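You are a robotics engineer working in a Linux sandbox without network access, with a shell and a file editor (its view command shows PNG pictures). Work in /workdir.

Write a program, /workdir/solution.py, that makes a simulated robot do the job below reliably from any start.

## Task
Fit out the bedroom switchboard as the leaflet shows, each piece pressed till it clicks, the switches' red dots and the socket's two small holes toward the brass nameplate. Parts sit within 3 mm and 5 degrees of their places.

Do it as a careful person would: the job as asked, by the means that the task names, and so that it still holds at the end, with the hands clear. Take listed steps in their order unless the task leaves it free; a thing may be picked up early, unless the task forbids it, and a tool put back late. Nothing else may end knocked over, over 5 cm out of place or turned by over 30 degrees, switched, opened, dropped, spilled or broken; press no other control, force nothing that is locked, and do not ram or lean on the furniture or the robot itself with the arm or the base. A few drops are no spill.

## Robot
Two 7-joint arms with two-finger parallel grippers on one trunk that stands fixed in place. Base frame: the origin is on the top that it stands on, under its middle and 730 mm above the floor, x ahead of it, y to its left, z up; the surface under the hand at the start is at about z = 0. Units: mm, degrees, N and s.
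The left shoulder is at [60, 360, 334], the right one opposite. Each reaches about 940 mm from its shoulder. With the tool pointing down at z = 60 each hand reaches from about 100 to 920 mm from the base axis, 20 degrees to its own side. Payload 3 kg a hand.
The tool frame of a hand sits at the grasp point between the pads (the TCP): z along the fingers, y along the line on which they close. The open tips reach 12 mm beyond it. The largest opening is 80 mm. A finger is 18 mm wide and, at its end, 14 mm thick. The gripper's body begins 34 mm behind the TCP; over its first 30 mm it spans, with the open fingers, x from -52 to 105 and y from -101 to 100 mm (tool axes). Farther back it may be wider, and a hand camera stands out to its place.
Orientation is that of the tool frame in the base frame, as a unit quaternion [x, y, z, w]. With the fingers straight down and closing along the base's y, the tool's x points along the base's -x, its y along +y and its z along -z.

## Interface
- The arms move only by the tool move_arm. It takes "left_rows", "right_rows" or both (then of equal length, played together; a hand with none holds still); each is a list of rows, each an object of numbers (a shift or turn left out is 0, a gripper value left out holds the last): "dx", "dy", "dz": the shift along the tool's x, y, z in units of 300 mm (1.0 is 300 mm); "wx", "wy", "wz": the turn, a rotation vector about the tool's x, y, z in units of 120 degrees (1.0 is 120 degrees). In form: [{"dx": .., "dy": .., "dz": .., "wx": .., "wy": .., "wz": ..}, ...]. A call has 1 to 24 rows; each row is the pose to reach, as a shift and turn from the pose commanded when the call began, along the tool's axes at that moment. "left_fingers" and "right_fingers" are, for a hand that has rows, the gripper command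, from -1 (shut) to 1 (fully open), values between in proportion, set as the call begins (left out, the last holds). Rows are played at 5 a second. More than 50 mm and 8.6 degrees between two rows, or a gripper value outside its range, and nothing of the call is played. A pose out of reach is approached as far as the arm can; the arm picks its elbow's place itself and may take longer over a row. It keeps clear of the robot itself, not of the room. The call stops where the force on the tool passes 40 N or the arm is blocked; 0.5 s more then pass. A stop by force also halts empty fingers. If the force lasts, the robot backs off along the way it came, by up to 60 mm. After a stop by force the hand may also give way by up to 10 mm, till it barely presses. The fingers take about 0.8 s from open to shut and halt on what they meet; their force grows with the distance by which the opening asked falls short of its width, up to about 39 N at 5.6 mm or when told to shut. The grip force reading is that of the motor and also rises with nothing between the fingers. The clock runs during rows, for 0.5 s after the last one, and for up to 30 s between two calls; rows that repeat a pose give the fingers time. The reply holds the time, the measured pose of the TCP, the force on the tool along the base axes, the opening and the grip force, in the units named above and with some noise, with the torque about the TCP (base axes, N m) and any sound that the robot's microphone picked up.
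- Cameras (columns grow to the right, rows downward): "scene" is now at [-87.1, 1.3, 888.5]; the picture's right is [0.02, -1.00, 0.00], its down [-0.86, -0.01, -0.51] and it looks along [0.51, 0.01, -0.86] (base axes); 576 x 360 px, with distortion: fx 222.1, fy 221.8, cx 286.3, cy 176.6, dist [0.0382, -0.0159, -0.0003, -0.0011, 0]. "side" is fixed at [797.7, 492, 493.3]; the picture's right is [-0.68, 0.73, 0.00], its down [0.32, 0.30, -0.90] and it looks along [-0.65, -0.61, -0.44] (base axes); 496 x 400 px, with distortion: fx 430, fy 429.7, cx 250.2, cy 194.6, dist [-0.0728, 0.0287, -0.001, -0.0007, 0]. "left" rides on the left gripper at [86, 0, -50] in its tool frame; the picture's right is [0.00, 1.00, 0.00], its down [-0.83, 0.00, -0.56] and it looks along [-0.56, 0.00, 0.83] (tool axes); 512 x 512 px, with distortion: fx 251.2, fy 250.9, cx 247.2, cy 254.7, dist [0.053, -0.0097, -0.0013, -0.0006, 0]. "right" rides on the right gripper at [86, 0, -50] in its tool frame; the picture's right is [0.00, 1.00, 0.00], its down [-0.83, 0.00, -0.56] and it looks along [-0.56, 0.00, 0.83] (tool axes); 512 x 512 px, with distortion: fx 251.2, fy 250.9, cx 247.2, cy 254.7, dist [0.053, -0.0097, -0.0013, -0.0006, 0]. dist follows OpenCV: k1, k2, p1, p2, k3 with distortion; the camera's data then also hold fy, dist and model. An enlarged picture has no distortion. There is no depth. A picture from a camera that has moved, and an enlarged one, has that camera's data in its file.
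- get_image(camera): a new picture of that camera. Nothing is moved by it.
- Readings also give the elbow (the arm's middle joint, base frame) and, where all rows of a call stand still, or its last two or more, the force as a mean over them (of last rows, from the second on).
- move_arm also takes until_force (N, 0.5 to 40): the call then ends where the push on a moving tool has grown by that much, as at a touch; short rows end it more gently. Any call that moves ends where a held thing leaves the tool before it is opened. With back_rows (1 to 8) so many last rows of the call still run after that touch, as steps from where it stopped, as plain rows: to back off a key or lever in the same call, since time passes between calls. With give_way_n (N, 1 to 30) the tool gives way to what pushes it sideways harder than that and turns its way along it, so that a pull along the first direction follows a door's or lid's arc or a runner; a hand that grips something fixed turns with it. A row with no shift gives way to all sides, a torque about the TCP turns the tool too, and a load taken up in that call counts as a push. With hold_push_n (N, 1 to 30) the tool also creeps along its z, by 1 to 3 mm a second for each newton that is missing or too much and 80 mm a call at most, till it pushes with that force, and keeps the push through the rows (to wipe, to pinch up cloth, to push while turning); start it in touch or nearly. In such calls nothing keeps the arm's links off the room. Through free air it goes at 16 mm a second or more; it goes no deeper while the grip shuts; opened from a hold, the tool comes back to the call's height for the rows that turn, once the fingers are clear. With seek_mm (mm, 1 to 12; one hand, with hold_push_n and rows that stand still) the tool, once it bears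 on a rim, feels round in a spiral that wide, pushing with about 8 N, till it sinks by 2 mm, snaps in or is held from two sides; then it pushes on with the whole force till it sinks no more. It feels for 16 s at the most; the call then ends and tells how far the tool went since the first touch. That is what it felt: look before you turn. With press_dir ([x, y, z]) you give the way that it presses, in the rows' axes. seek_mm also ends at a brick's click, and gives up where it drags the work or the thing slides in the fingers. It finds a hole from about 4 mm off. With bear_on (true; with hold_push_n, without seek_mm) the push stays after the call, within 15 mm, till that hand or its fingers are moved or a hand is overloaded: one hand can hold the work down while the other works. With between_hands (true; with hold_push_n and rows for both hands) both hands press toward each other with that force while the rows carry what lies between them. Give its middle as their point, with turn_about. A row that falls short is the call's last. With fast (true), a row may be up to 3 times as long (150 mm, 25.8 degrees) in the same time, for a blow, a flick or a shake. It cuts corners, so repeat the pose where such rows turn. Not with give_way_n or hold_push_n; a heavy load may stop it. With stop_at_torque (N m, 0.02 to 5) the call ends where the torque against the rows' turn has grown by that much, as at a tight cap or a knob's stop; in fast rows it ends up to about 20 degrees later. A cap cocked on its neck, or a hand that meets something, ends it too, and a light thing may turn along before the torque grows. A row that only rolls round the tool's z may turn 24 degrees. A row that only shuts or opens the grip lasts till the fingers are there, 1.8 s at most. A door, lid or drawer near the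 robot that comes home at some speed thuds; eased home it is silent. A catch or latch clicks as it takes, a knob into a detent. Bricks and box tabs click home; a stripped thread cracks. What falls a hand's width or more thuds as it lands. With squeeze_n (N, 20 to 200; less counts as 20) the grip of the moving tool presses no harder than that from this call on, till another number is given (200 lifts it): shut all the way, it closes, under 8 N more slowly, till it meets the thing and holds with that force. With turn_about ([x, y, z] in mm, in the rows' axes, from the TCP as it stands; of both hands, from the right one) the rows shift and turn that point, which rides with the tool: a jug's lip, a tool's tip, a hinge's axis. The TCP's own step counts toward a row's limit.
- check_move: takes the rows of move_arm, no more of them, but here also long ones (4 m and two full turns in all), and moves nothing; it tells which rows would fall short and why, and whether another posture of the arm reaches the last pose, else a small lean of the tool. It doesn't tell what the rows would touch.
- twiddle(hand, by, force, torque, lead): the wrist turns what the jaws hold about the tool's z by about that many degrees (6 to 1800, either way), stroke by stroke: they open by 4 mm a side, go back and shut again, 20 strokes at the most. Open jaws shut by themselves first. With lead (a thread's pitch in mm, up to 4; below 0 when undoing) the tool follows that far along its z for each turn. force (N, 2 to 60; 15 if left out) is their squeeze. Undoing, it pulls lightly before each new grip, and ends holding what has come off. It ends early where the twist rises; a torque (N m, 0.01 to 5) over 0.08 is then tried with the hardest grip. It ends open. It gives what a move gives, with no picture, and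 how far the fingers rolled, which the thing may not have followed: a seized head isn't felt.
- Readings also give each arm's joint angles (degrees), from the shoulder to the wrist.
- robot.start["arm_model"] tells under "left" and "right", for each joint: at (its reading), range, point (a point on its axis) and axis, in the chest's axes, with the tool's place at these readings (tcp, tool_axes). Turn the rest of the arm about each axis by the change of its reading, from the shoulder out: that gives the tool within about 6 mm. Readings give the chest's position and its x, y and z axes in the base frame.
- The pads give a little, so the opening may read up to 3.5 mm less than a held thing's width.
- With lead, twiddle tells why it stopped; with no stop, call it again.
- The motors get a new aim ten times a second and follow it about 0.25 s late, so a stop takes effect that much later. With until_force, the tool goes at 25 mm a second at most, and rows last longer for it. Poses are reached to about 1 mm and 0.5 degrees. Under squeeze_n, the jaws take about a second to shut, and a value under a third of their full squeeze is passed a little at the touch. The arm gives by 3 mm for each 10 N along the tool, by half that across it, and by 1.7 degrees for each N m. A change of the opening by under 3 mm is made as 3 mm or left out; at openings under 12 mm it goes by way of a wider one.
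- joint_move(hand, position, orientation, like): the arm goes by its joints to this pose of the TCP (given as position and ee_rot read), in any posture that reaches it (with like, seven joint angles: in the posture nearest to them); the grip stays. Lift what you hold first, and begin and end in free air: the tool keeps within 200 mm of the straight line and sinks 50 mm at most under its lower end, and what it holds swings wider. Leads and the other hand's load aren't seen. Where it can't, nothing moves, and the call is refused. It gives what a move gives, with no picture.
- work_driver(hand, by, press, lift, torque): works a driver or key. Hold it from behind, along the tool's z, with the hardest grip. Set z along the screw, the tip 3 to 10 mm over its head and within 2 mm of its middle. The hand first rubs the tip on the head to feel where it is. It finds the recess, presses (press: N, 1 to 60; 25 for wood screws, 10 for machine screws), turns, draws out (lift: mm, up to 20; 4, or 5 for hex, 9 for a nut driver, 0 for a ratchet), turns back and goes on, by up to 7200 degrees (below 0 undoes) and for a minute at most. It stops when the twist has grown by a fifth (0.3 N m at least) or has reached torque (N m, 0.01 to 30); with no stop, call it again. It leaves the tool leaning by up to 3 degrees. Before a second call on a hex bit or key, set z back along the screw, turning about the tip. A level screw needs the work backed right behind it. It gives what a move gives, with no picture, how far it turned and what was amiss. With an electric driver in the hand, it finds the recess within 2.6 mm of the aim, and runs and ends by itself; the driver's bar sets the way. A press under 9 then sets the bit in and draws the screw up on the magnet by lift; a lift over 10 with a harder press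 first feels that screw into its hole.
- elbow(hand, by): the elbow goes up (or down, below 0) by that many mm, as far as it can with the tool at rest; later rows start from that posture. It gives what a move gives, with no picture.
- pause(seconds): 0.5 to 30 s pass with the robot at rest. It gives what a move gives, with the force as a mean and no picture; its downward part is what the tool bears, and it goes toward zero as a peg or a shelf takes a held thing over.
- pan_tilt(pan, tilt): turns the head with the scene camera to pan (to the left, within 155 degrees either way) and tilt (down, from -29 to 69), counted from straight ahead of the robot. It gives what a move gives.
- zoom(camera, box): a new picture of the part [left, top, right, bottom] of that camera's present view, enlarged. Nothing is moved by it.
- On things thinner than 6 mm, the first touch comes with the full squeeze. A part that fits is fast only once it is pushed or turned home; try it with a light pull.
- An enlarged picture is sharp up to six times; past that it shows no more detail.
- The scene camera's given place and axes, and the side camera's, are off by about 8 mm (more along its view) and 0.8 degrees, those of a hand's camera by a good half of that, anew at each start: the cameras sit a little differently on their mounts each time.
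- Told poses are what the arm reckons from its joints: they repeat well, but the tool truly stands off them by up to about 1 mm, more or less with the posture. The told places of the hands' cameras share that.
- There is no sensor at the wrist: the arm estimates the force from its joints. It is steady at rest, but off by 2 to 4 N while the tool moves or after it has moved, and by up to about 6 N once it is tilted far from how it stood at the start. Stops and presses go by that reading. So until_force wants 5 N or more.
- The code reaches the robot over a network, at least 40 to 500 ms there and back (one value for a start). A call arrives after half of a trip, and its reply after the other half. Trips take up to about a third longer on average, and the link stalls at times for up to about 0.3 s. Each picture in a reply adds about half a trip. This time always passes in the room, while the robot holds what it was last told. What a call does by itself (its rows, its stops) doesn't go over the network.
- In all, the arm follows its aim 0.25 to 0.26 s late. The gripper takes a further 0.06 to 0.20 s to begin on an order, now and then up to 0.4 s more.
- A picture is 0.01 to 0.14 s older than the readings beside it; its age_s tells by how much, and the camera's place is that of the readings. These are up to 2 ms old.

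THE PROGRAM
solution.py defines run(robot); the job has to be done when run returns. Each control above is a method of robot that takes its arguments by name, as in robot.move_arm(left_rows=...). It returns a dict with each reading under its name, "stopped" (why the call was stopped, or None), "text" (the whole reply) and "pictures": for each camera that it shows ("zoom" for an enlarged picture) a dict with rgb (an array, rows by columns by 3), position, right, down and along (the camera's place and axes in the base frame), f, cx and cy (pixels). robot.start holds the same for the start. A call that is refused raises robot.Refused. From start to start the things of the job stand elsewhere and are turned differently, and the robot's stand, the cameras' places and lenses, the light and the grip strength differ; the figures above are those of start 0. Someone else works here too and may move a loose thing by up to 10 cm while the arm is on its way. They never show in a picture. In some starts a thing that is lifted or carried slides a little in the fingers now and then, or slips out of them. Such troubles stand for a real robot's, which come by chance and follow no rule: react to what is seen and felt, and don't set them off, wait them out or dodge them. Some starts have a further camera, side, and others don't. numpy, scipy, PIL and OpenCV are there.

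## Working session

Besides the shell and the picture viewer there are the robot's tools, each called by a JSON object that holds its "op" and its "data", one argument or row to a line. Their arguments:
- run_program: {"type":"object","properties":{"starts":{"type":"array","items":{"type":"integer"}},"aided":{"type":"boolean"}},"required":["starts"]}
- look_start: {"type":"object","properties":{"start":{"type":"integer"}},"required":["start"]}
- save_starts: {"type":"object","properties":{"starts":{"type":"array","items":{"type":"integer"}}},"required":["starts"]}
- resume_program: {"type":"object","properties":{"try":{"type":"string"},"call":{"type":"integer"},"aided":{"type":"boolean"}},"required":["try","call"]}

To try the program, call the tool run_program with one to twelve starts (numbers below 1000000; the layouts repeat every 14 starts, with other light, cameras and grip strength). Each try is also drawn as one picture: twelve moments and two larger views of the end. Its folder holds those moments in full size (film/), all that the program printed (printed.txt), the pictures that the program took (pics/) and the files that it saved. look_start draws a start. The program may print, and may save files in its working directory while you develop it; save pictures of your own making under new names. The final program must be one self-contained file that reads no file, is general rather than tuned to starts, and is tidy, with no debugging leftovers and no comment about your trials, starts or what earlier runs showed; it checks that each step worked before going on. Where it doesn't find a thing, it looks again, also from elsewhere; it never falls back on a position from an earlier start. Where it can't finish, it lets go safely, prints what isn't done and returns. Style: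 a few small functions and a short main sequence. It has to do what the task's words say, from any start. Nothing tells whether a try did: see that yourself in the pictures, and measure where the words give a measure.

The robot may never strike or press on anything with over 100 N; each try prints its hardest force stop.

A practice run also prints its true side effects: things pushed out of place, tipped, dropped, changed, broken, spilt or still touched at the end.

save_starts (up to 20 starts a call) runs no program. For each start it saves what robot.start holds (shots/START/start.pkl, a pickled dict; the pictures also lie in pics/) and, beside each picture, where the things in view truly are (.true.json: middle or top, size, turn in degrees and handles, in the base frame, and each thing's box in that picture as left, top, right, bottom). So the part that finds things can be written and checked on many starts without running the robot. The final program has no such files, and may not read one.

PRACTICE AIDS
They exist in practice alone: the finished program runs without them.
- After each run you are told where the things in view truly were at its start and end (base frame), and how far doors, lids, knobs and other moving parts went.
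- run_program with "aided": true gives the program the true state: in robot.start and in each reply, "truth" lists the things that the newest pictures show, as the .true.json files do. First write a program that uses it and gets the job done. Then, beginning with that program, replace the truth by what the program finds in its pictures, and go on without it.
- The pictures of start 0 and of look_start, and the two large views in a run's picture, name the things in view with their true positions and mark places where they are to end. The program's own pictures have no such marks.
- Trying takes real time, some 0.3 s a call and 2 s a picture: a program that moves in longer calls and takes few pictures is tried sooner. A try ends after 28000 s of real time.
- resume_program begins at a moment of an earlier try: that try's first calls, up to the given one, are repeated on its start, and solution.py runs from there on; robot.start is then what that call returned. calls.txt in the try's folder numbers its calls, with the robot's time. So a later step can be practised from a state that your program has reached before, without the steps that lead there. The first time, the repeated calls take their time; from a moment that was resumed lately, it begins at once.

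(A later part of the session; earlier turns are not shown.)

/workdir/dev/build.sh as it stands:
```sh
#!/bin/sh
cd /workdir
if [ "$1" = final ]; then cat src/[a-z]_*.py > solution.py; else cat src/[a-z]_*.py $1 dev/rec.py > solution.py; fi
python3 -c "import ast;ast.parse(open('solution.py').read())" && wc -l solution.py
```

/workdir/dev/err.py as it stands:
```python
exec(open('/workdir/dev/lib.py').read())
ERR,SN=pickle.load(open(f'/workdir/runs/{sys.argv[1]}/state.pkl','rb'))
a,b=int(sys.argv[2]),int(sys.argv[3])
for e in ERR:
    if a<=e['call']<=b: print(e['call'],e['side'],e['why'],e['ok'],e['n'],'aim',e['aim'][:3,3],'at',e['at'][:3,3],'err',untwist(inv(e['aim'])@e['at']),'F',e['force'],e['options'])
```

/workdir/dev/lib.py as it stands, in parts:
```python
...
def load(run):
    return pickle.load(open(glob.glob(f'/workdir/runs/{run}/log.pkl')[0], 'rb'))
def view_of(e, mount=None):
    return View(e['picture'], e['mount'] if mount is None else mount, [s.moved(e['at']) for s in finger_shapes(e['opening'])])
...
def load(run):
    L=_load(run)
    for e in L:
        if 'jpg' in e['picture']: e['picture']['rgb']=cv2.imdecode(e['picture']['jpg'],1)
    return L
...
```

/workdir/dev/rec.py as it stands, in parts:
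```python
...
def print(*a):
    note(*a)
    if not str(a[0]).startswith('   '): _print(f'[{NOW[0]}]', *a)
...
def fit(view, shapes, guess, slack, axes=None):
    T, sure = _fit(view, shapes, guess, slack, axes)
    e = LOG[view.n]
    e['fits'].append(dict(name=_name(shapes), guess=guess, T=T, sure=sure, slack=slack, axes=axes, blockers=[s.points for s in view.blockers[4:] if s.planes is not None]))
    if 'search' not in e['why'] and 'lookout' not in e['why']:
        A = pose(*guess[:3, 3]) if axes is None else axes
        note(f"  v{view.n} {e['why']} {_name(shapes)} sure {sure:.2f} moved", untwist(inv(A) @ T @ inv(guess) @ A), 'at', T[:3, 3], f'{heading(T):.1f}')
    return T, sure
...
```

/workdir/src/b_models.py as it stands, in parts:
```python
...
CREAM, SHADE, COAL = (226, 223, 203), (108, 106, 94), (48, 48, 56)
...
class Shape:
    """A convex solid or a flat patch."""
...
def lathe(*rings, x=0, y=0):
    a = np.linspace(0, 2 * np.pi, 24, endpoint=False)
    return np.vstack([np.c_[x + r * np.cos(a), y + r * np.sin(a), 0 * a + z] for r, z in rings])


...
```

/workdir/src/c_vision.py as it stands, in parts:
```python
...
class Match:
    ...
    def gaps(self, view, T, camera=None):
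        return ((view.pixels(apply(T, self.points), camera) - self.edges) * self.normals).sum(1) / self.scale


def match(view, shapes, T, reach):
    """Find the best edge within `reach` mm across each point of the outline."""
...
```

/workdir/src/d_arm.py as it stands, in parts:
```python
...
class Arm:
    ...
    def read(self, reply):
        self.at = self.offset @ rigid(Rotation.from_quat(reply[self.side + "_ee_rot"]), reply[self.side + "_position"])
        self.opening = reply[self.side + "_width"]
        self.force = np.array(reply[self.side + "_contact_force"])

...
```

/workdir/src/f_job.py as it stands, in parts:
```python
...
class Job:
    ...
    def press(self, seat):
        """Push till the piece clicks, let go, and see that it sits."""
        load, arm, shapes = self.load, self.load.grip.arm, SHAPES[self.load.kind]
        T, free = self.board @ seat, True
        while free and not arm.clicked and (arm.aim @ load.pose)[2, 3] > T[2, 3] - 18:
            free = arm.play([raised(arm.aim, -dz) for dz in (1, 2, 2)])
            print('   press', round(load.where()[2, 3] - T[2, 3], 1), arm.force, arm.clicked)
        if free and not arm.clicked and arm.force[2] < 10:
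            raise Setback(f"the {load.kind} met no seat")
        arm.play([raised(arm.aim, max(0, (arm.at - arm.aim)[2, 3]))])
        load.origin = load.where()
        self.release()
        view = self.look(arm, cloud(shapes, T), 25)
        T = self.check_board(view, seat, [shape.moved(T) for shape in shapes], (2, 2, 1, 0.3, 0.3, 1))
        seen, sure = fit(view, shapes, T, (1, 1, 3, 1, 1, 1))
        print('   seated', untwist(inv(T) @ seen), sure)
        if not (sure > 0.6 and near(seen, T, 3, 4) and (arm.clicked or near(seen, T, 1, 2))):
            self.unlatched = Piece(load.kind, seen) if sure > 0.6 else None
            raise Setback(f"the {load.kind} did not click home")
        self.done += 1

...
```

```bash
cd /workdir; grep -v "pick/look" runs/016_start0/trace.txt | cut -c1-420; python3 dev/err.py 016_start0 0 200 | grep settle | cut -c1-150
```

```text
[8 t606]   v1 survey/find_board board7 sure 0.94 moved [ 0.1  0.2 -0.2  0.1  0.1 -0. ] at [209.3 -83.7   0.2] -90.7
[16 t656] MOVE frame [ 304.6 -314.1   15.9] left w60 yaw -175 lean -0 -> seat -91
[27 t693]   v10 line_up/look frame sure 0.90 moved [ 0.1 -0.   0.6 -0.   0.2  0.1] at [208.5 -83.3  89.9] 89.3
[27 t693]   v10 line_up/look board7 sure 0.91 moved [-0.9 -0.8  0.1  0.1 -0.  -0.1] at [210.1 -84.6   0.1] -90.8
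[30 t697]   v11 line_up/look frame sure 0.87 moved [ 0.  -0.1 -0.   0.  -0.   0. ] at [210.8 -84.   67.8] 89.2
[30 t697]   v11 line_up/look board7 sure 0.91 moved [-0.1 -0.3 -0.4  0.   0.   0. ] at [210.3 -84.8  -0.3] -90.7
[31 t699]    entry [ 0.2  0.3 13.9  0.2 -0.1 -0. ]
[32 t701]     stopped: row 5 (left hand): TOUCH | heard: None [212.0, -55.7, 76.6] [-1.9, 2.0, 3.0] 59.0
[32 t701]    in [ 0.1  0.3 11.7  0.2 -0.1 -0. ]
[33 t705]     stopped: row 2 (left hand): it sank and bears again, or is held from two sides | heard: None [210.9, -56.1, 65.8] [-0.7, 0.1, 1.8] 59.0
[33 t705]     TEXT ["left joints allow a turn about the tool's z of: [230.0, -180.0]", 'the left tool went since the first touch: [-1.3, -0.2, -10.7]', 'head pan, tilt: [1.0, 59.2]', 'stopped in row 2 (left hand): it sank and bears again, or is held from two sides; the commanded pose is now the measured one'] [41.8, 17.4, 23.9, 147.1, -22.6, 17.6, -4.5] [-106.1, -32.3, 47.6, 152.6, 29.4, 54.6, -51.5]
[33 t705]    sought [-0.4  1.3  1.  -0.1  0.2 -0. ] [-0.7  0.1  1.8]
[34 t706]    press 0.8 [-1.5  1.9  7.3] False
[35 t708]    press 0.7 [-2.1  4.1 13.4] False
[36 t709]    press 0.7 [-2.   5.3 15.5] False
[37 t710]     stopped:  | heard: snap [210.8, -56.0, 64.5] [-3.8, 7.7, 21.3] 59.0
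[37 t710]    press -0.3 [-3.8  7.7 21.3] True
[41 t715]   v12 press/look board7 sure 0.92 moved [ 1.4  0.   0.3  0.  -0.1  0. ] at [210.3 -83.3   0. ] -90.7
[41 t715]   v12 press/look frame sure 0.86 moved [-0.   0.  -0.7 -0.1 -0.1 -0.2] at [210.4 -83.4  51.4] 89.1
[41 t715]    seated [ 0.   0.  -0.7 -0.1  0.1 -0.2] 0.8571428571428571
[41 t715] MOVE knob [ 253.3 -414.1    7.3] right w29.7 yaw -30 lean 30 -> seat 119
[53 t743]   v16 line_up/look knob sure 0.91 moved [-0.2 -0.  -0.3  0.  -0.1 -0. ] at [ 208.9 -164.1   91.3] 149.1
[53 t743]   v16 line_up/look board8 sure 0.91 moved [ 0.1  0.6  0.2  0.1 -0.   1.1] at [208.3 -83.9   0.1] -89.6
[56 t746]   v17 line_up/look knob sure 0.73 moved [ 0.1 -0.1  0.1  0.  -0.1  0. ] at [ 209.6 -164.7   77.6] 150.2
[56 t746]   v17 line_up/look knob sure 0.76 moved [ 2.8 -0.1 -0.2  0.1 -7.1  0. ] at [ 209.7 -164.7   78.8] 150.0
[56 t746]   v17 line_up/look board8 sure 0.82 moved [-0.2 -0.1  0.2  0.   0.  -0.1] at [208.7 -84.    0.2] -89.7
[60 t753]    entry [ 0.1  0.  11.9  0.1 -0.2 -0.2]
[61 t755]     stopped: row 4 (right hand): TOUCH | heard: None [205.9, -156.8, 90.4] [0.4, -0.6, 2.6] 29.2
[61 t755]    in [ 0.4  0.1  9.5  0.2 -0.2 -0.2]
[62 t760]     stopped: row 2 (right hand): it sank and bears again, or is held from two sides | heard: None [207.2, -160.0, 81.9] [0.0, -0.7, 2.9] 29.2
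[62 t760]     TEXT ["right joints allow a turn about the tool's z of: [210.0, -180.0]", 'the right tool went since the first touch: [0.4, -3.4, -8.6]', 'head pan, tilt: [1.0, 59.2]', 'stopped in row 2 (right hand): it sank and bears again, or is held from two sides; the commanded pose is now the measured one'] [-40.3, -24.2, -18.8, 154.0, -10.2, 49.3, -20.9] [-5.4, -54.7, 103.1, 167.2, 54.4, 49.0, -84.4]
[62 t760]    sought [-2.4  2.1  1.  -0.1 -0.   0. ] [ 0.  -0.7  2.9]
[63 t762]    press 0.8 [-0.9 -1.4  8.9] False
[64 t763]    press 0.6 [-1.2 -2.4 16.5] False
[65 t764]     stopped:  | heard: snap [206.8, -160.4, 80.6] [-1.5, -4.1, 19.4] 29.2
[65 t764]    press -0.2 [-1.5 -4.1 19.4] True
[69 t769]   v18 press/look board8 sure 0.86 moved [-0.2  0.2 -0.1  0.   0.   0. ] at [208.7 -84.2   0.1] -89.7
[69 t769]   v18 press/look knob sure 1.00 moved [-0.2 -0.7 -1.6 -0.   0.1  0. ] at [ 209.1 -165.3   62.7] 150.3
[69 t769]    seated [-0.1  0.7 -1.6  0.1 -0.   0. ] 1.0
[69 t769] MOVE light [ 397.8 -401.4   10.8] right w36.2 yaw 5 lean 0 -> seat -180
[80 t793]   v22 line_up/look light sure 0.95 moved [ 0.1 -0.1 -0.2  0.  -0.5 -0. ] at [200.7 -49.3  90.4] -89.9
[80 t793]   v22 line_up/look board9 sure 0.98 moved [0.9 1.8 0.2 0.  0.1 0.5] at [210.8 -84.9   0.3] -89.2
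[83 t796]   v23 line_up/look light sure 0.82 moved [ 0.   0.1  0.1 -0.1 -0.3  0. ] at [201.5 -50.4  68.7] -89.3
[83 t796]   v23 line_up/look board9 sure 0.97 moved [ 0.4  0.4  0.1 -0.   0.1 -0. ] at [211.2 -85.3   0.4] -89.2
[88 t803]    entry [ 0.4 -0.4 16.9 -0.2 -0.2 -0.1]
[89 t804]     stopped: row 3 (right hand): TOUCH | heard: None [199.9, -51.8, 99.2] [-1.4, -1.4, 4.9] 35.3
[89 t804]    in [ 0.3  0.6 14.9 -0.2 -0.2 -0.1]
[90 t809]     stopped: row 2 (right hand): it sank and bears again, or is held from two sides | heard: None [199.9, -50.7, 89.1] [3.0, 0.8, 1.6] 35.3
[90 t809]     TEXT ["right joints allow a turn about the tool's z of: [280.0, -140.0]", 'the right tool went since the first touch: [0.0, 1.1, -10.1]', 'head pan, tilt: [1.0, 59.2]', 'stopped in row 2 (right hand): it sank and bears again, or is held from two sides; the commanded pose is now the measured one'] [-40.3, -24.2, -18.8, 154.0, -10.2, 49.3, -20.9] [-20.9, -13.9, 98.6, 164.0, 45.0, 18.7, -145.5]
[90 t809]    sought [-0.9  0.7  4.8  0.  -0.1 -0.3] [3.  0.8 1.6]
[91 t810]    press 4.3 [-0.7 -1.8 12.5] False
[92 t811]    press 2.7 [-2.3 -3.8 15.8] False
[93 t813]     stopped:  | heard: snap [200.2, -50.1, 85.2] [-3.7, -3.4, 15.5] 35.3
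[93 t813]    press 0.9 [-3.7 -3.4 15.5] True
[97 t817]   v24 press/look board9 sure 0.99 moved [ 1.2 -0.2 -0.1 -0.   0.   0. ] at [211.  -86.5   0.3] -89.1
[97 t817]   v24 press/look light sure 0.89 moved [-0.4  0.4  1.1 -0.1 -0.   0. ] at [201.2 -51.8  50.4] -89.1
[97 t817]    seated [-0.4 -0.4  1.1  0.  -0.1  0. ] 0.8918918918918919
[99 t826] Done: 10
[99 t826] views 25 sim 826s real 524s cpu 55s
31 left settle/glide True 3 aim [213.03 -54.92  79.49] at [212.87 -54.74  79.41] err [ 0.18 -0.16  0.07  0.19  0.07  0.04] F [-1.2  1.6  1.8] {}
57 right settle/glide True 3 aim [ 206.55 -157.17   93.37] at [ 206.08 -156.72   93.72] err [-0.37  0.18 -0.62  0.42 -0.31  0.32] F [ 0.6 -0.2  0.6] {
58 right settle/glide True 2 aim [ 206.31 -156.94   93.55] at [ 205.98 -156.52   92.52] err [-0.99  0.07  0.61  0.44 -0.08  0.49] F [ 0.6 -0.2  0.7] {
59 right settle/glide True 2 aim [ 206.27 -156.84   92.95] at [ 205.98 -157.62   93.42] err [ 0.69  0.65 -0.13  0.09 -0.28  0.36] F [-0.4 -1.   0.6] {
60 right settle/glide True 2 aim [ 206.26 -157.39   93.4 ] at [ 206.58 -157.12   93.32] err [-0.1  -0.41  0.02 -0.03 -0.36  0.38] F [-0.6 -1.   1.1] {
84 right settle/glide True 3 aim [200.06 -52.05 101.95] at [200.   -52.11 102.08] err [-0.06  0.06 -0.13 -0.2  -0.33  0.11] F [1.6 1.3 1. ] {}
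85 right settle/glide True 2 aim [200.03 -52.08 102.02] at [199.9  -52.31 102.08] err [-0.13  0.23 -0.07  0.16  0.08  0.05] F [ 0.8 -0.8  1.8] {}
86 right settle/glide True 2 aim [199.98 -52.18 102.02] at [199.9  -52.21 102.08] err [-0.08  0.03 -0.07  0.29  0.21  0.05] F [ 0.8 -0.7  1.8] {}
87 right settle/glide True 2 aim [199.98 -52.13 102.02] at [199.8  -52.21 100.98] err [-0.19  0.08  1.03 -0.04 -0.13  0.16] F [0.  0.3 1. ] {}
88 right settle/glide True 2 aim [199.93 -52.13 101.47] at [199.9  -52.31 101.88] err [-0.03  0.18 -0.42 -0.13 -0.24  0.22] F [ 0.7 -0.7  1.6] {}
```

```bash
cd /workdir && python3 - <<'E'
exec(open('/workdir/dev/lib.py').read())
data=[]
for r in ('015_start0','016_start0'):
    for i,e in enumerate(load(r)):
        fs=[f for f in e['fits'] if f['name']=='knob']
        if fs and i>8: data.append((r[:3],i,view_of(e),fs[0]))
for r0,r1,h,top in ((14.9,14.9,14,10),(14.9,14.9,13,10),(14.9,14.9,12,10),(14.75,14.75,14,10),(15,15,12,10),(15,14.5,14,10),(15,14,14,10),(14.9,14.9,12,12),(14.8,14.8,13,10)):
    sh=[Shape(lathe((r0,0),(r1,h),(top,17)),COAL,-1,mark=True)]
    out=[]
    for r,i,v,f in data:
        T,s=fit(v,sh,f['T'],(2,2,3,0.3,0.3,0.3)); m=match(v,sh,T,1); g=m.gaps(v,T); out.append((T[2,3]-(8 if i<16 else 64 if i==18 else f['T'][2,3]),s,np.sqrt(np.average(np.minimum(g**2,.25),weights=m.weight))))
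    out=np.array(out); print((r0,r1,h,top),'dz',out[:,0].round(1),'sup',out[:,1].mean().round(3),'rms',out[:,2].mean().round(3))
E
```

```text
(14.9, 14.9, 14, 10) dz [-0.1 -0.2 -0.1  0.  -0.  -0.6  0.2 -0.1  0.2  0.   0.  -0.8] sup 0.904 rms 0.149
(14.9, 14.9, 13, 10) dz [1.1 1.2 1.4 1.5 1.5 0.8 1.5 1.4 1.8 1.4 1.5 0.6] sup 0.903 rms 0.164
(14.9, 14.9, 12, 10) dz [2.2 2.5 3.  3.  3.  2.1 2.9 3.  3.4 2.9 3.  2. ] sup 0.894 rms 0.188
(14.75, 14.75, 14, 10) dz [1.2 0.7 0.7 0.8 0.8 0.5 1.4 0.8 1.  0.8 0.8 0.3] sup 0.901 rms 0.15
(15, 15, 12, 10) dz [1.4 2.  2.5 2.5 2.5 1.4 2.1 2.4 2.9 2.3 2.5 1.3] sup 0.896 rms 0.188
(15, 14.5, 14, 10) dz [1.7 1.  0.8 1.  1.1 0.9 1.5 1.  1.3 1.  1.3 0.7] sup 0.884 rms 0.181
(15, 14, 14, 10) dz [3.7 2.5 2.1 2.3 2.7 2.7 3.5 2.4 2.7 2.4 3.7 2.6] sup 0.819 rms 0.245
(14.9, 14.9, 12, 12) dz [2.2 2.3 2.5 2.5 2.6 2.1 2.9 2.5 2.8 2.4 2.6 2. ] sup 0.89 rms 0.194
(14.8, 14.8, 13, 10) dz [1.9 1.7 1.9 2.  2.  1.5 2.3 2.  2.4 2.  2.  1.4] sup 0.902 rms 0.163
```

```bash
cd /workdir && sed -i 's/near(seen, T, 3, 4) and/near(seen, T, 4, 4) and/' src/f_job.py && dev/build.sh
```

```text
1100 solution.py
```

{"op": "run_program", "data": {
  "starts": [15,16,17,18,19,20,21,22,23,24,25,26],
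  "aided": true
}}

```text
start 15: the program ran to its end; ended at 1201 s after 400 calls; force stops 1, the hardest at 47 N; side effects: none; picture: runs/017_start15/film.png
truly, at the start (base frame, mm): empty switchboard middle [209.0, 20.0, 26.0], turned -103.0 degrees; indicator module middle [373.0, 359.0, 26.0], turned -85.0 degrees; bell module middle [207.0, 304.0, 26.0], turned -85.0 degrees; socket module middle [287.0, 362.0, 24.0], turned -85.0 degrees; regulator module middle [296.0, 262.0, 29.0], turned -85.0 degrees; switch module middle [201.0, 374.0, 27.0], turned -85.0 degrees; switch module middle [213.0, 235.0, 27.0], turned 95.0 degrees; switch module middle [380.0, 280.0, 27.0], turned -85.0 degrees; cover frame middle [317.0, -238.0, 21.0], turned 11.0 degrees; fan knob middle [277.0, -343.0, 17.0], turned -79.0 degrees; night light middle [419.0, -315.0, 45.0], turned -79.0 degrees; switchboard leaflet middle [596.0, 38.0, 133.0], turned -91.0 degrees; cover board middle [326.0, -283.0, 13.0], turned -79.0 degrees; module board middle [292.0, 312.0, 4.0], turned -85.0 degrees
truly, at the end (base frame, mm): empty switchboard middle [208.0, 20.0, 26.0], turned -105.0 degrees; indicator module middle [232.0, 109.0, 49.0], turned 76.0 degrees; bell module middle [203.0, -2.0, 50.0], turned -104.0 degrees; socket module middle [217.0, 54.0, 48.0], turned -105.0 degrees; regulator module middle [188.0, -58.0, 53.0], turned 75.0 degrees; switch module middle [197.0, -24.0, 51.0], turned -105.0 degrees; switch module middle [208.0, 20.0, 51.0], turned -105.0 degrees; switch module middle [226.0, 87.0, 51.0], turned -105.0 degrees; cover frame middle [202.0, -4.0, 64.0], turned -105.0 degrees; fan knob middle [277.0, -343.0, 17.0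], turned -79.0 degrees; night light middle [419.0, -315.0, 45.0], turned -79.0 degrees
[294] Setback: the frame did not click home.
[321] Setback: no frame was found.
[347] Setback: no frame was found.
[373] Setback: no frame was found.
[399] Setback: no frame was found.
[400] Done: 7
[400] views 133 sim 1201s real 2569s cpu 522s

start 16: the program ran to its end; ended at 1268 s after 394 calls; force stops 1, the hardest at 40 N; side effects: none; picture: runs/017_start16/film.png
truly, at the start (base frame, mm): empty switchboard middle [220.0, 18.0, 26.0], turned -99.0 degrees; indicator module middle [378.0, 339.0, 26.0], turned -92.0 degrees; bell module middle [207.0, 305.0, 26.0], turned -92.0 degrees; socket module middle [294.0, 352.0, 24.0], turned -92.0 degrees; regulator module middle [290.0, 252.0, 29.0], turned -92.0 degrees; switch module middle [209.0, 375.0, 27.0], turned -92.0 degrees; switch module middle [205.0, 235.0, 27.0], turned 88.0 degrees; switch module middle [375.0, 259.0, 27.0], turned -92.0 degrees; cover frame middle [340.0, -232.0, 21.0], turned -3.0 degrees; fan knob middle [275.0, -323.0, 17.0], turned -93.0 degrees; night light middle [419.0, -332.0, 45.0], turned -93.0 degrees; switchboard leaflet middle [595.0, 21.0, 133.0], turned -91.0 degrees; module board middle [292.0, 302.0, 4.0], turned -92.0 degrees; cover board middle [337.0, -277.0, 13.0], turned -93.0 degrees
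truly, at the end (base frame, mm): empty switchboard middle [218.0, 18.0, 26.0], turned -99.0 degrees; indicator module middle [232.0, 109.0, 49.0], turned -99.0 degrees; bell module middle [214.0, -5.0, 50.0], turned -99.0 degrees; socket module middle [223.0, 52.0, 48.0], turned -99.0 degrees; regulator module middle [205.0, -61.0, 53.0], turned -99.0 degrees; switch module middle [211.0, -27.0, 51.0], turned -99.0 degrees; switch module middle [218.0, 18.0, 51.0], turned -99.0 degrees; switch module middle [228.0, 86.0, 51.0], turned -99.0 degrees; cover frame middle [215.0, -6.0, 64.0], turned -99.0 degrees; fan knob middle [275.0, -323.0, 17.0], turned -93.0 degrees; night light middle [419.0, -332.0, 45.0], turned -93.0 degrees
[274] Setback: the frame is not where it was.
[317] Setback: the frame did not click home.
[348] Setback: no frame was found.
[363] Setback: the switchboard was not found.
[393] Setback: no frame was found.
[394] Done: 7
[394] views 134 sim 1268s real 2631s cpu 506s

start 17: the program ran to its end; ended at 632 s after 189 calls; force stops 0; side effects: none; picture: runs/017_start17/film.png
truly, at the start (base frame, mm): empty switchboard middle [202.0, -78.0, 26.0], turned -79.0 degrees; indicator module middle [374.0, 255.0, 26.0], turned -89.0 degrees; bell module middle [205.0, 211.0, 26.0], turned -89.0 degrees; socket module middle [289.0, 263.0, 24.0], turned -89.0 degrees; regulator module middle [291.0, 163.0, 29.0], turned -89.0 degrees; switch module middle [203.0, 280.0, 27.0], turned -89.0 degrees; switch module middle [207.0, 141.0, 27.0], turned 91.0 degrees; switch module middle [376.0, 175.0, 27.0], turned -89.0 degrees; cover frame middle [315.0, -336.0, 21.0], turned 8.0 degrees; fan knob middle [269.0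, -438.0, 17.0], turned -82.0 degrees; night light middle [413.0, -418.0, 45.0], turned -82.0 degrees; switchboard leaflet middle [584.0, -76.0, 133.0], turned -90.0 degrees; cover board middle [321.0, -380.0, 13.0], turned -82.0 degrees; module board middle [290.0, 213.0, 4.0], turned -89.0 degrees
truly, at the end (base frame, mm): empty switchboard middle [202.0, -78.0, 26.0], turned -79.0 degrees; indicator module middle [398.0, 251.0, 26.0], turned -94.0 degrees; bell module middle [205.0, 211.0, 26.0], turned -89.0 degrees; socket module middle [336.0, 265.0, 24.0], turned -100.0 degrees; regulator module middle [291.0, 163.0, 29.0], turned -89.0 degrees; switch module middle [203.0, 280.0, 27.0], turned -89.0 degrees; switch module middle [207.0, 141.0, 27.0], turned 91.0 degrees; switch module middle [376.0, 175.0, 27.0], turned -89.0 degrees; cover frame middle [315.0, -336.0, 21.0], turned 8.0 degrees; fan knob middle [269.0, -438.0, 17.0], turned -82.0 degrees; night light middle [413.0, -418.0, 45.0], turned -82.0 degrees; cover board middle [321.0, -380.0, 13.0], turned -82.0 degrees
[55] Setback: the right hand did not get where it was sent.
[90] Setback: no socket was found.
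[122] Setback: no socket was found.
[156] Setback: no socket was found.
[188] Setback: no socket was found.
[189] Done: 0
[189] views 102 sim 632s real 1421s cpu 303s

start 18: the program ran to its end; ended at 809 s after 379 calls; force stops 0; side effects: none; picture: runs/017_start18/film.png
truly, at the start (base frame, mm): empty switchboard middle [202.0, -70.0, 26.0], turned -91.0 degrees; indicator module middle [381.0, 284.0, 26.0], turned -90.0 degrees; bell module middle [211.0, 245.0, 26.0], turned -90.0 degrees; socket module middle [296.0, 294.0, 24.0], turned -90.0 degrees; regulator module middle [296.0, 194.0, 29.0], turned -90.0 degrees; switch module middle [211.0, 315.0, 27.0], turned -90.0 degrees; switch module middle [210.0, 175.0, 27.0], turned 90.0 degrees; switch module middle [381.0, 204.0, 27.0], turned -90.0 degrees; cover frame middle [318.0, -340.0, 21.0], turned -2.0 degrees; fan knob middle [255.0, -433.0, 17.0], turned -92.0 degrees; night light middle [400.0, -438.0, 45.0], turned -92.0 degrees; switchboard leaflet middle [590.0, -52.0, 133.0], turned -91.0 degrees; cover board middle [317.0, -385.0, 13.0], turned -92.0 degrees; module board middle [296.0, 244.0, 4.0], turned -90.0 degrees
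truly, at the end (base frame, mm): empty switchboard middle [202.0, -72.0, 26.0], turned -91.0 degrees; indicator module middle [204.0, 20.0, 50.0], turned -91.0 degrees; bell module middle [202.0, -95.0, 50.0], turned -91.0 degrees; socket module middle [203.0, -38.0, 48.0], turned -91.0 degrees; regulator module middle [200.0, -153.0, 53.0], turned -91.0 degrees; switch module middle [202.0, -119.0, 51.0], turned -91.0 degrees; switch module middle [202.0, -73.0, 52.0], turned -91.0 degrees; switch module middle [204.0, -4.0, 51.0], turned -91.0 degrees; cover frame middle [202.0, -73.0, 57.0], turned 89.0 degrees; fan knob middle [200.0, -153.0, 73.0], turned 27.0 degrees; night light middle [194.0, -37.0, 83.0], turned 89.0 degrees; cover board middle [317.0, -385.0, 13.0], turned -92.0 degrees
[306] Setback: the right hand did not get where it was sent.
[379] Done: 10
[379] views 108 sim 808s real 1756s cpu 134s

start 19: the program ran to its end; ended at 665 s after 341 calls; force stops 0; side effects: none; picture: runs/017_start19/film.png
truly, at the start (base frame, mm): empty switchboard middle [207.0, -88.0, 26.0], turned -90.0 degrees; indicator module middle [367.0, 252.0, 26.0], turned -86.0 degrees; bell module middle [200.0, 200.0, 26.0], turned -86.0 degrees; socket module middle [281.0, 256.0, 24.0], turned -86.0 degrees; regulator module middle [288.0, 156.0, 29.0], turned -86.0 degrees; switch module middle [195.0, 270.0, 27.0], turned -86.0 degrees; switch module middle [205.0, 130.0, 27.0], turned 94.0 degrees; switch module middle [372.0, 172.0, 27.0], turned -86.0 degrees; cover frame middle [316.0, -351.0, 21.0], turned -8.0 degrees; fan knob middle [243.0, -436.0, 17.0], turned -98.0 degrees; night light middle [387.0, -457.0, 45.0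], turned -98.0 degrees; switchboard leaflet middle [554.0, -4.0, 133.0], turned -85.0 degrees; cover board middle [310.0, -395.0, 13.0], turned -98.0 degrees; module board middle [285.0, 206.0, 4.0], turned -86.0 degrees
truly, at the end (base frame, mm): empty switchboard middle [206.0, -90.0, 26.0], turned -90.0 degrees; indicator module middle [205.0, 2.0, 50.0], turned -89.0 degrees; bell module middle [206.0, -113.0, 50.0], turned 91.0 degrees; socket module middle [205.0, -56.0, 48.0], turned -90.0 degrees; regulator module middle [206.0, -171.0, 53.0], turned -90.0 degrees; switch module middle [206.0, -136.0, 51.0], turned -89.0 degrees; switch module middle [206.0, -90.0, 51.0], turned -89.0 degrees; switch module middle [206.0, -21.0, 52.0], turned -89.0 degrees; cover frame middle [206.0, -90.0, 57.0], turned 90.0 degrees; fan knob middle [206.0, -171.0, 73.0], turned 22.0 degrees; night light middle [197.0, -55.0, 83.0], turned 90.0 degrees; cover board middle [310.0, -395.0, 13.0], turned -98.0 degrees
[341] Done: 10
[341] views 98 sim 665s real 1505s cpu 83s

start 20: the program ran to its end; ended at 616 s after 335 calls; force stops 3, the hardest at 53 N; side effects: none; picture: runs/017_start20/film.png
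truly, at the start (base frame, mm): empty switchboard middle [217.0, -129.0, 26.0], turned -80.0 degrees; indicator module middle [365.0, 240.0, 26.0], turned -81.0 degrees; bell module middle [204.0, 174.0, 26.0], turned -81.0 degrees; socket module middle [280.0, 236.0, 24.0], turned -81.0 degrees; regulator module middle [295.0, 138.0, 29.0], turned -81.0 degrees; switch module middle [193.0, 243.0, 27.0], turned -81.0 degrees; switch module middle [215.0, 105.0, 27.0], turned 99.0 degrees; switch module middle [378.0, 161.0, 27.0], turned -81.0 degrees; cover frame middle [299.0, -395.0, 21.0], turned 8.0 degrees; fan knob middle [253.0, -498.0, 17.0], turned -82.0 degrees; night light middle [396.0, -477.0, 45.0], turned -82.0 degrees; switchboard leaflet middle [585.0, -205.0, 133.0], turned -87.0 degrees; cover board middle [305.0, -440.0, 13.0], turned -82.0 degrees
truly, at the end (base frame, mm): empty switchboard middle [217.0, -129.0, 26.0], turned -79.0 degrees; indicator module middle [200.0, -39.0, 50.0], turned 101.0 degrees; bell module middle [221.0, -152.0, 50.0], turned -79.0 degrees; socket module middle [211.0, -95.0, 48.0], turned -79.0 degrees; regulator module middle [232.0, -208.0, 53.0], turned 101.0 degrees; switch module middle [225.0, -174.0, 51.0], turned -79.0 degrees; switch module middle [217.0, -129.0, 51.0], turned -80.0 degrees; switch module middle [205.0, -61.0, 51.0], turned -79.0 degrees; cover frame middle [217.0, -129.0, 57.0], turned 100.0 degrees; fan knob middle [232.0, -208.0, 73.0], turned 10.0 degrees; night light middle [202.0, -97.0, 83.0], turned -79.0 degrees; cover board middle [305.0, -440.0, 13.0], turned -82.0 degrees
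[253] Setback: the frame is not where it was.
[335] Done: 10
[335] views 96 sim 616s real 1460s cpu 92s

start 21: the program ran to its end; ended at 1065 s after 437 calls; force stops 1, the hardest at 43 N; side effects: none; picture: runs/017_start21/film.png
truly, at the start (base frame, mm): empty switchboard middle [209.0, -86.0, 26.0], turned -81.0 degrees; indicator module middle [380.0, 245.0, 26.0], turned -90.0 degrees; bell module middle [210.0, 205.0, 26.0], turned -90.0 degrees; socket module middle [295.0, 255.0, 24.0], turned -90.0 degrees; regulator module middle [295.0, 155.0, 29.0], turned -90.0 degrees; switch module middle [210.0, 275.0, 27.0], turned -90.0 degrees; switch module middle [210.0, 135.0, 27.0], turned 90.0 degrees; switch module middle [380.0, 165.0, 27.0], turned -90.0 degrees; cover frame middle [310.0, -332.0, 21.0], turned -6.0 degrees; fan knob middle [242.0, -421.0, 17.0], turned -96.0 degrees; night light middle [386.0, -435.0, 45.0], turned -96.0 degrees; switchboard leaflet middle [584.0, -112.0, 133.0], turned -89.0 degrees; cover board middle [306.0, -377.0, 13.0], turned -96.0 degrees
truly, at the end (base frame, mm): empty switchboard middle [205.0, -95.0, 26.0], turned -80.0 degrees; bell module middle [210.0, -118.0, 50.0], turned 100.0 degrees; socket module middle [199.0, -61.0, 48.0], turned -80.0 degrees; regulator module middle [219.0, -175.0, 53.0], turned 100.0 degrees; switch module middle [213.0, -141.0, 51.0], turned -80.0 degrees; switch module middle [206.0, -95.0, 51.0], turned -80.0 degrees; cover frame middle [205.0, -95.0, 57.0], turned 100.0 degrees; fan knob middle [219.0, -175.0, 73.0], turned 34.0 degrees; night light middle [191.0, -62.0, 83.0], turned 100.0 degrees; cover board middle [306.0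, -377.0, 13.0], turned -96.0 degrees
[343] Setback: the switchboard is not where it was.
[366] Setback: no light was found.
[389] Setback: no light was found.
[413] Setback: no light was found.
[436] Setback: no light was found.
[437] Done: 9
[437] views 133 sim 1065s real 2282s cpu 307s

start 22: the program ran to its end; ended at 741 s after 360 calls; force stops 1, the hardest at 40 N; side effects: none; picture: runs/017_start22/film.png
truly, at the start (base frame, mm): empty switchboard middle [214.0, -74.0, 26.0], turned -89.0 degrees; indicator module middle [373.0, 272.0, 26.0], turned -91.0 degrees; bell module middle [202.0, 237.0, 26.0], turned -91.0 degrees; socket module middle [288.0, 284.0, 24.0], turned -91.0 degrees; regulator module middle [286.0, 184.0, 29.0], turned -91.0 degrees; switch module middle [204.0, 306.0, 27.0], turned -91.0 degrees; switch module middle [200.0, 167.0, 27.0], turned 89.0 degrees; switch module middle [371.0, 192.0, 27.0], turned -91.0 degrees; cover frame middle [329.0, -332.0, 21.0], turned -15.0 degrees; fan knob middle [247.0, -409.0, 17.0], turned -105.0 degrees; night light middle [387.0, -445.0, 45.0], turned -105.0 degrees; switchboard leaflet middle [590.0, -77.0, 133.0], turned -90.0 degrees; cover board middle [318.0, -376.0, 13.0], turned -105.0 degrees; module board middle [287.0, 234.0, 4.0], turned -91.0 degrees
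truly, at the end (base frame, mm): empty switchboard middle [212.0, -75.0, 26.0], turned -89.0 degrees; indicator module middle [211.0, 17.0, 50.0], turned -89.0 degrees; bell module middle [213.0, -98.0, 50.0], turned -89.0 degrees; socket module middle [212.0, -40.0, 48.0], turned -89.0 degrees; regulator module middle [213.0, -155.0, 53.0], turned -89.0 degrees; switch module middle [213.0, -121.0, 51.0], turned -90.0 degrees; switch module middle [213.0, -75.0, 51.0], turned -89.0 degrees; switch module middle [212.0, -6.0, 51.0], turned -89.0 degrees; cover frame middle [212.0, -75.0, 57.0], turned 91.0 degrees; fan knob middle [213.0, -155.0, 73.0], turned 15.0 degrees; night light middle [203.0, -40.0, 83.0], turned 91.0 degrees; cover board middle [318.0, -376.0, 13.0], turned -105.0 degrees
[303] Setback: the right hand did not get where it was sent.
[360] Done: 10
[360] views 101 sim 741s real 1633s cpu 77s

start 23: the program ran to its end; ended at 685 s after 344 calls; force stops 0; side effects: none; picture: runs/017_start23/film.png
truly, at the start (base frame, mm): empty switchboard middle [201.0, -74.0, 26.0], turned -93.0 degrees; indicator module middle [380.0, 245.0, 26.0], turned -90.0 degrees; bell module middle [210.0, 205.0, 26.0], turned -90.0 degrees; socket module middle [295.0, 255.0, 24.0], turned -90.0 degrees; regulator module middle [295.0, 155.0, 29.0], turned -90.0 degrees; switch module middle [210.0, 275.0, 27.0], turned -90.0 degrees; switch module middle [210.0, 135.0, 27.0], turned 90.0 degrees; switch module middle [380.0, 165.0, 27.0], turned -90.0 degrees; cover frame middle [299.0, -326.0, 21.0], turned 2.0 degrees; fan knob middle [243.0, -423.0, 17.0], turned -88.0 degrees; night light middle [388.0, -418.0, 45.0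], turned -88.0 degrees; switchboard leaflet middle [566.0, 39.0, 133.0], turned -94.0 degrees; cover board middle [301.0, -371.0, 13.0], turned -88.0 degrees; module board middle [295.0, 205.0, 4.0], turned -90.0 degrees
truly, at the end (base frame, mm): empty switchboard middle [201.0, -73.0, 26.0], turned -94.0 degrees; indicator module middle [207.0, 18.0, 50.0], turned -94.0 degrees; bell module middle [200.0, -96.0, 50.0], turned -94.0 degrees; socket module middle [203.0, -39.0, 48.0], turned -94.0 degrees; regulator module middle [196.0, -154.0, 53.0], turned 86.0 degrees; switch module middle [198.0, -119.0, 51.0], turned -94.0 degrees; switch module middle [201.0, -74.0, 51.0], turned -94.0 degrees; switch module middle [206.0, -5.0, 51.0], turned -94.0 degrees; cover frame middle [201.0, -73.0, 57.0], turned 86.0 degrees; fan knob middle [196.0, -154.0, 73.0], turned 58.0 degrees; night light middle [194.0, -38.0, 83.0], turned 86.0 degrees; cover board middle [301.0, -371.0, 13.0], turned -88.0 degrees
[344] Done: 10
[344] views 96 sim 684s real 1562s cpu 68s

start 24: the program ran to its end; ended at 858 s after 399 calls; force stops 0; side effects: none; picture: runs/017_start24/film.png
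truly, at the start (base frame, mm): empty switchboard middle [216.0, -18.0, 26.0], turned -91.0 degrees; indicator module middle [362.0, 324.0, 26.0], turned -82.0 degrees; bell module middle [199.0, 262.0, 26.0], turned -82.0 degrees; socket module middle [276.0, 323.0, 24.0], turned -82.0 degrees; regulator module middle [289.0, 223.0, 29.0], turned -82.0 degrees; switch module middle [189.0, 331.0, 27.0], turned -82.0 degrees; switch module middle [208.0, 192.0, 27.0], turned 98.0 degrees; switch module middle [372.0, 244.0, 27.0], turned -82.0 degrees; cover frame middle [334.0, -254.0, 21.0], turned -8.0 degrees; fan knob middle [260.0, -339.0, 17.0], turned -98.0 degrees; night light middle [404.0, -361.0, 45.0], turned -98.0 degrees; switchboard leaflet middle [590.0, -30.0, 133.0], turned -90.0 degrees; module board middle [283.0, 273.0, 4.0], turned -82.0 degrees; cover board middle [327.0, -299.0, 13.0], turned -98.0 degrees
truly, at the end (base frame, mm): empty switchboard middle [216.0, -18.0, 26.0], turned -91.0 degrees; indicator module middle [218.0, 74.0, 50.0], turned -91.0 degrees; bell module middle [216.0, -41.0, 50.0], turned -91.0 degrees; socket module middle [217.0, 17.0, 48.0], turned -91.0 degrees; regulator module middle [214.0, -98.0, 53.0], turned -91.0 degrees; switch module middle [215.0, -64.0, 51.0], turned -91.0 degrees; switch module middle [216.0, -18.0, 51.0], turned -91.0 degrees; switch module middle [218.0, 51.0, 51.0], turned -91.0 degrees; cover frame middle [216.0, -18.0, 57.0], turned 88.0 degrees; fan knob middle [214.0, -98.0, 73.0], turned 169.0 degrees; night light middle [208.0, 17.0, 83.0], turned 89.0 degrees
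[60] Setback: the right hand did not get where it was sent.
[361] Setback: the right hand did not get where it was sent.
[399] Done: 10
[399] views 123 sim 858s real 1913s cpu 188s

start 25: the program ran to its end; ended at 952 s after 426 calls; force stops 0; side effects: none; picture: runs/017_start25/film.png
truly, at the start (base frame, mm): empty switchboard middle [208.0, -68.0, 26.0], turned -92.0 degrees; indicator module middle [373.0, 265.0, 26.0], turned -94.0 degrees; bell module middle [200.0, 238.0, 26.0], turned -94.0 degrees; socket module middle [289.0, 281.0, 24.0], turned -94.0 degrees; regulator module middle [281.0, 182.0, 29.0], turned -94.0 degrees; switch module middle [206.0, 308.0, 27.0], turned -94.0 degrees; switch module middle [195.0, 168.0, 27.0], turned 86.0 degrees; switch module middle [367.0, 185.0, 27.0], turned -94.0 degrees; cover frame middle [299.0, -332.0, 21.0], turned 9.0 degrees; fan knob middle [255.0, -435.0, 17.0], turned -81.0 degrees; night light middle [398.0, -412.0, 45.0], turned -81.0 degrees; cover board middle [306.0, -376.0, 13.0], turned -81.0 degrees; switchboard leaflet middle [594.0, -75.0, 133.0], turned -91.0 degrees
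truly, at the end (base frame, mm): empty switchboard middle [206.0, -69.0, 26.0], turned -93.0 degrees; indicator module middle [210.0, 23.0, 50.0], turned -93.0 degrees; bell module middle [205.0, -92.0, 50.0], turned -92.0 degrees; socket module middle [208.0, -34.0, 48.0], turned -92.0 degrees; regulator module middle [202.0, -149.0, 53.0], turned -93.0 degrees; switch module middle [204.0, -115.0, 51.0], turned -93.0 degrees; switch module middle [209.0, 0.0, 51.0], turned -92.0 degrees; switch module middle [206.0, -69.0, 51.0], turned -93.0 degrees; cover frame middle [206.0, -69.0, 57.0], turned 87.0 degrees; fan knob middle [202.0, -149.0, 73.0], turned 97.0 degrees; night light middle [398.0, -412.0, 45.0], turned -81.0 degrees; cover board middle [306.0, -376.0, 13.0], turned -81.0 degrees
[316] Setback: the switchboard is not where it was.
[343] Setback: no knob was found.
[371] Setback: no knob was found.
[398] Setback: no knob was found.
[425] Setback: no knob was found.
[426] Done: 8
[426] views 138 sim 952s real 2019s cpu 181s

start 26: the program ran to its end; ended at 710 s after 346 calls; force stops 0; side effects: none; picture: runs/017_start26/film.png
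truly, at the start (base frame, mm): empty switchboard middle [220.0, 17.0, 26.0], turned -95.0 degrees; indicator module middle [379.0, 335.0, 26.0], turned -92.0 degrees; bell module middle [208.0, 300.0, 26.0], turned -92.0 degrees; socket module middle [294.0, 348.0, 24.0], turned -92.0 degrees; regulator module middle [292.0, 248.0, 29.0], turned -92.0 degrees; switch module middle [210.0, 370.0, 27.0], turned -92.0 degrees; switch module middle [206.0, 230.0, 27.0], turned 88.0 degrees; switch module middle [377.0, 255.0, 27.0], turned -92.0 degrees; cover frame middle [304.0, -230.0, 21.0], turned -6.0 degrees; fan knob middle [234.0, -318.0, 17.0], turned -96.0 degrees; night light middle [379.0, -333.0, 45.0], turned -96.0 degrees; switchboard leaflet middle [589.0, 28.0, 133.0], turned -91.0 degrees; cover board middle [299.0, -274.0, 13.0], turned -96.0 degrees
truly, at the end (base frame, mm): empty switchboard middle [219.0, 19.0, 26.0], turned -95.0 degrees; indicator module middle [228.0, 111.0, 50.0], turned -95.0 degrees; bell module middle [218.0, -4.0, 50.0], turned -95.0 degrees; socket module middle [222.0, 54.0, 48.0], turned -95.0 degrees; regulator module middle [213.0, -61.0, 53.0], turned -95.0 degrees; switch module middle [216.0, -26.0, 51.0], turned -95.0 degrees; switch module middle [220.0, 19.0, 51.0], turned -95.0 degrees; switch module middle [226.0, 88.0, 51.0], turned -95.0 degrees; cover frame middle [219.0, 19.0, 57.0], turned 85.0 degrees; fan knob middle [213.0, -61.0, 73.0], turned 173.0 degrees; night light middle [214.0, 54.0, 83.0], turned 85.0 degrees
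[346] Done: 10
[346] views 101 sim 710s real 1607s cpu 86s
```

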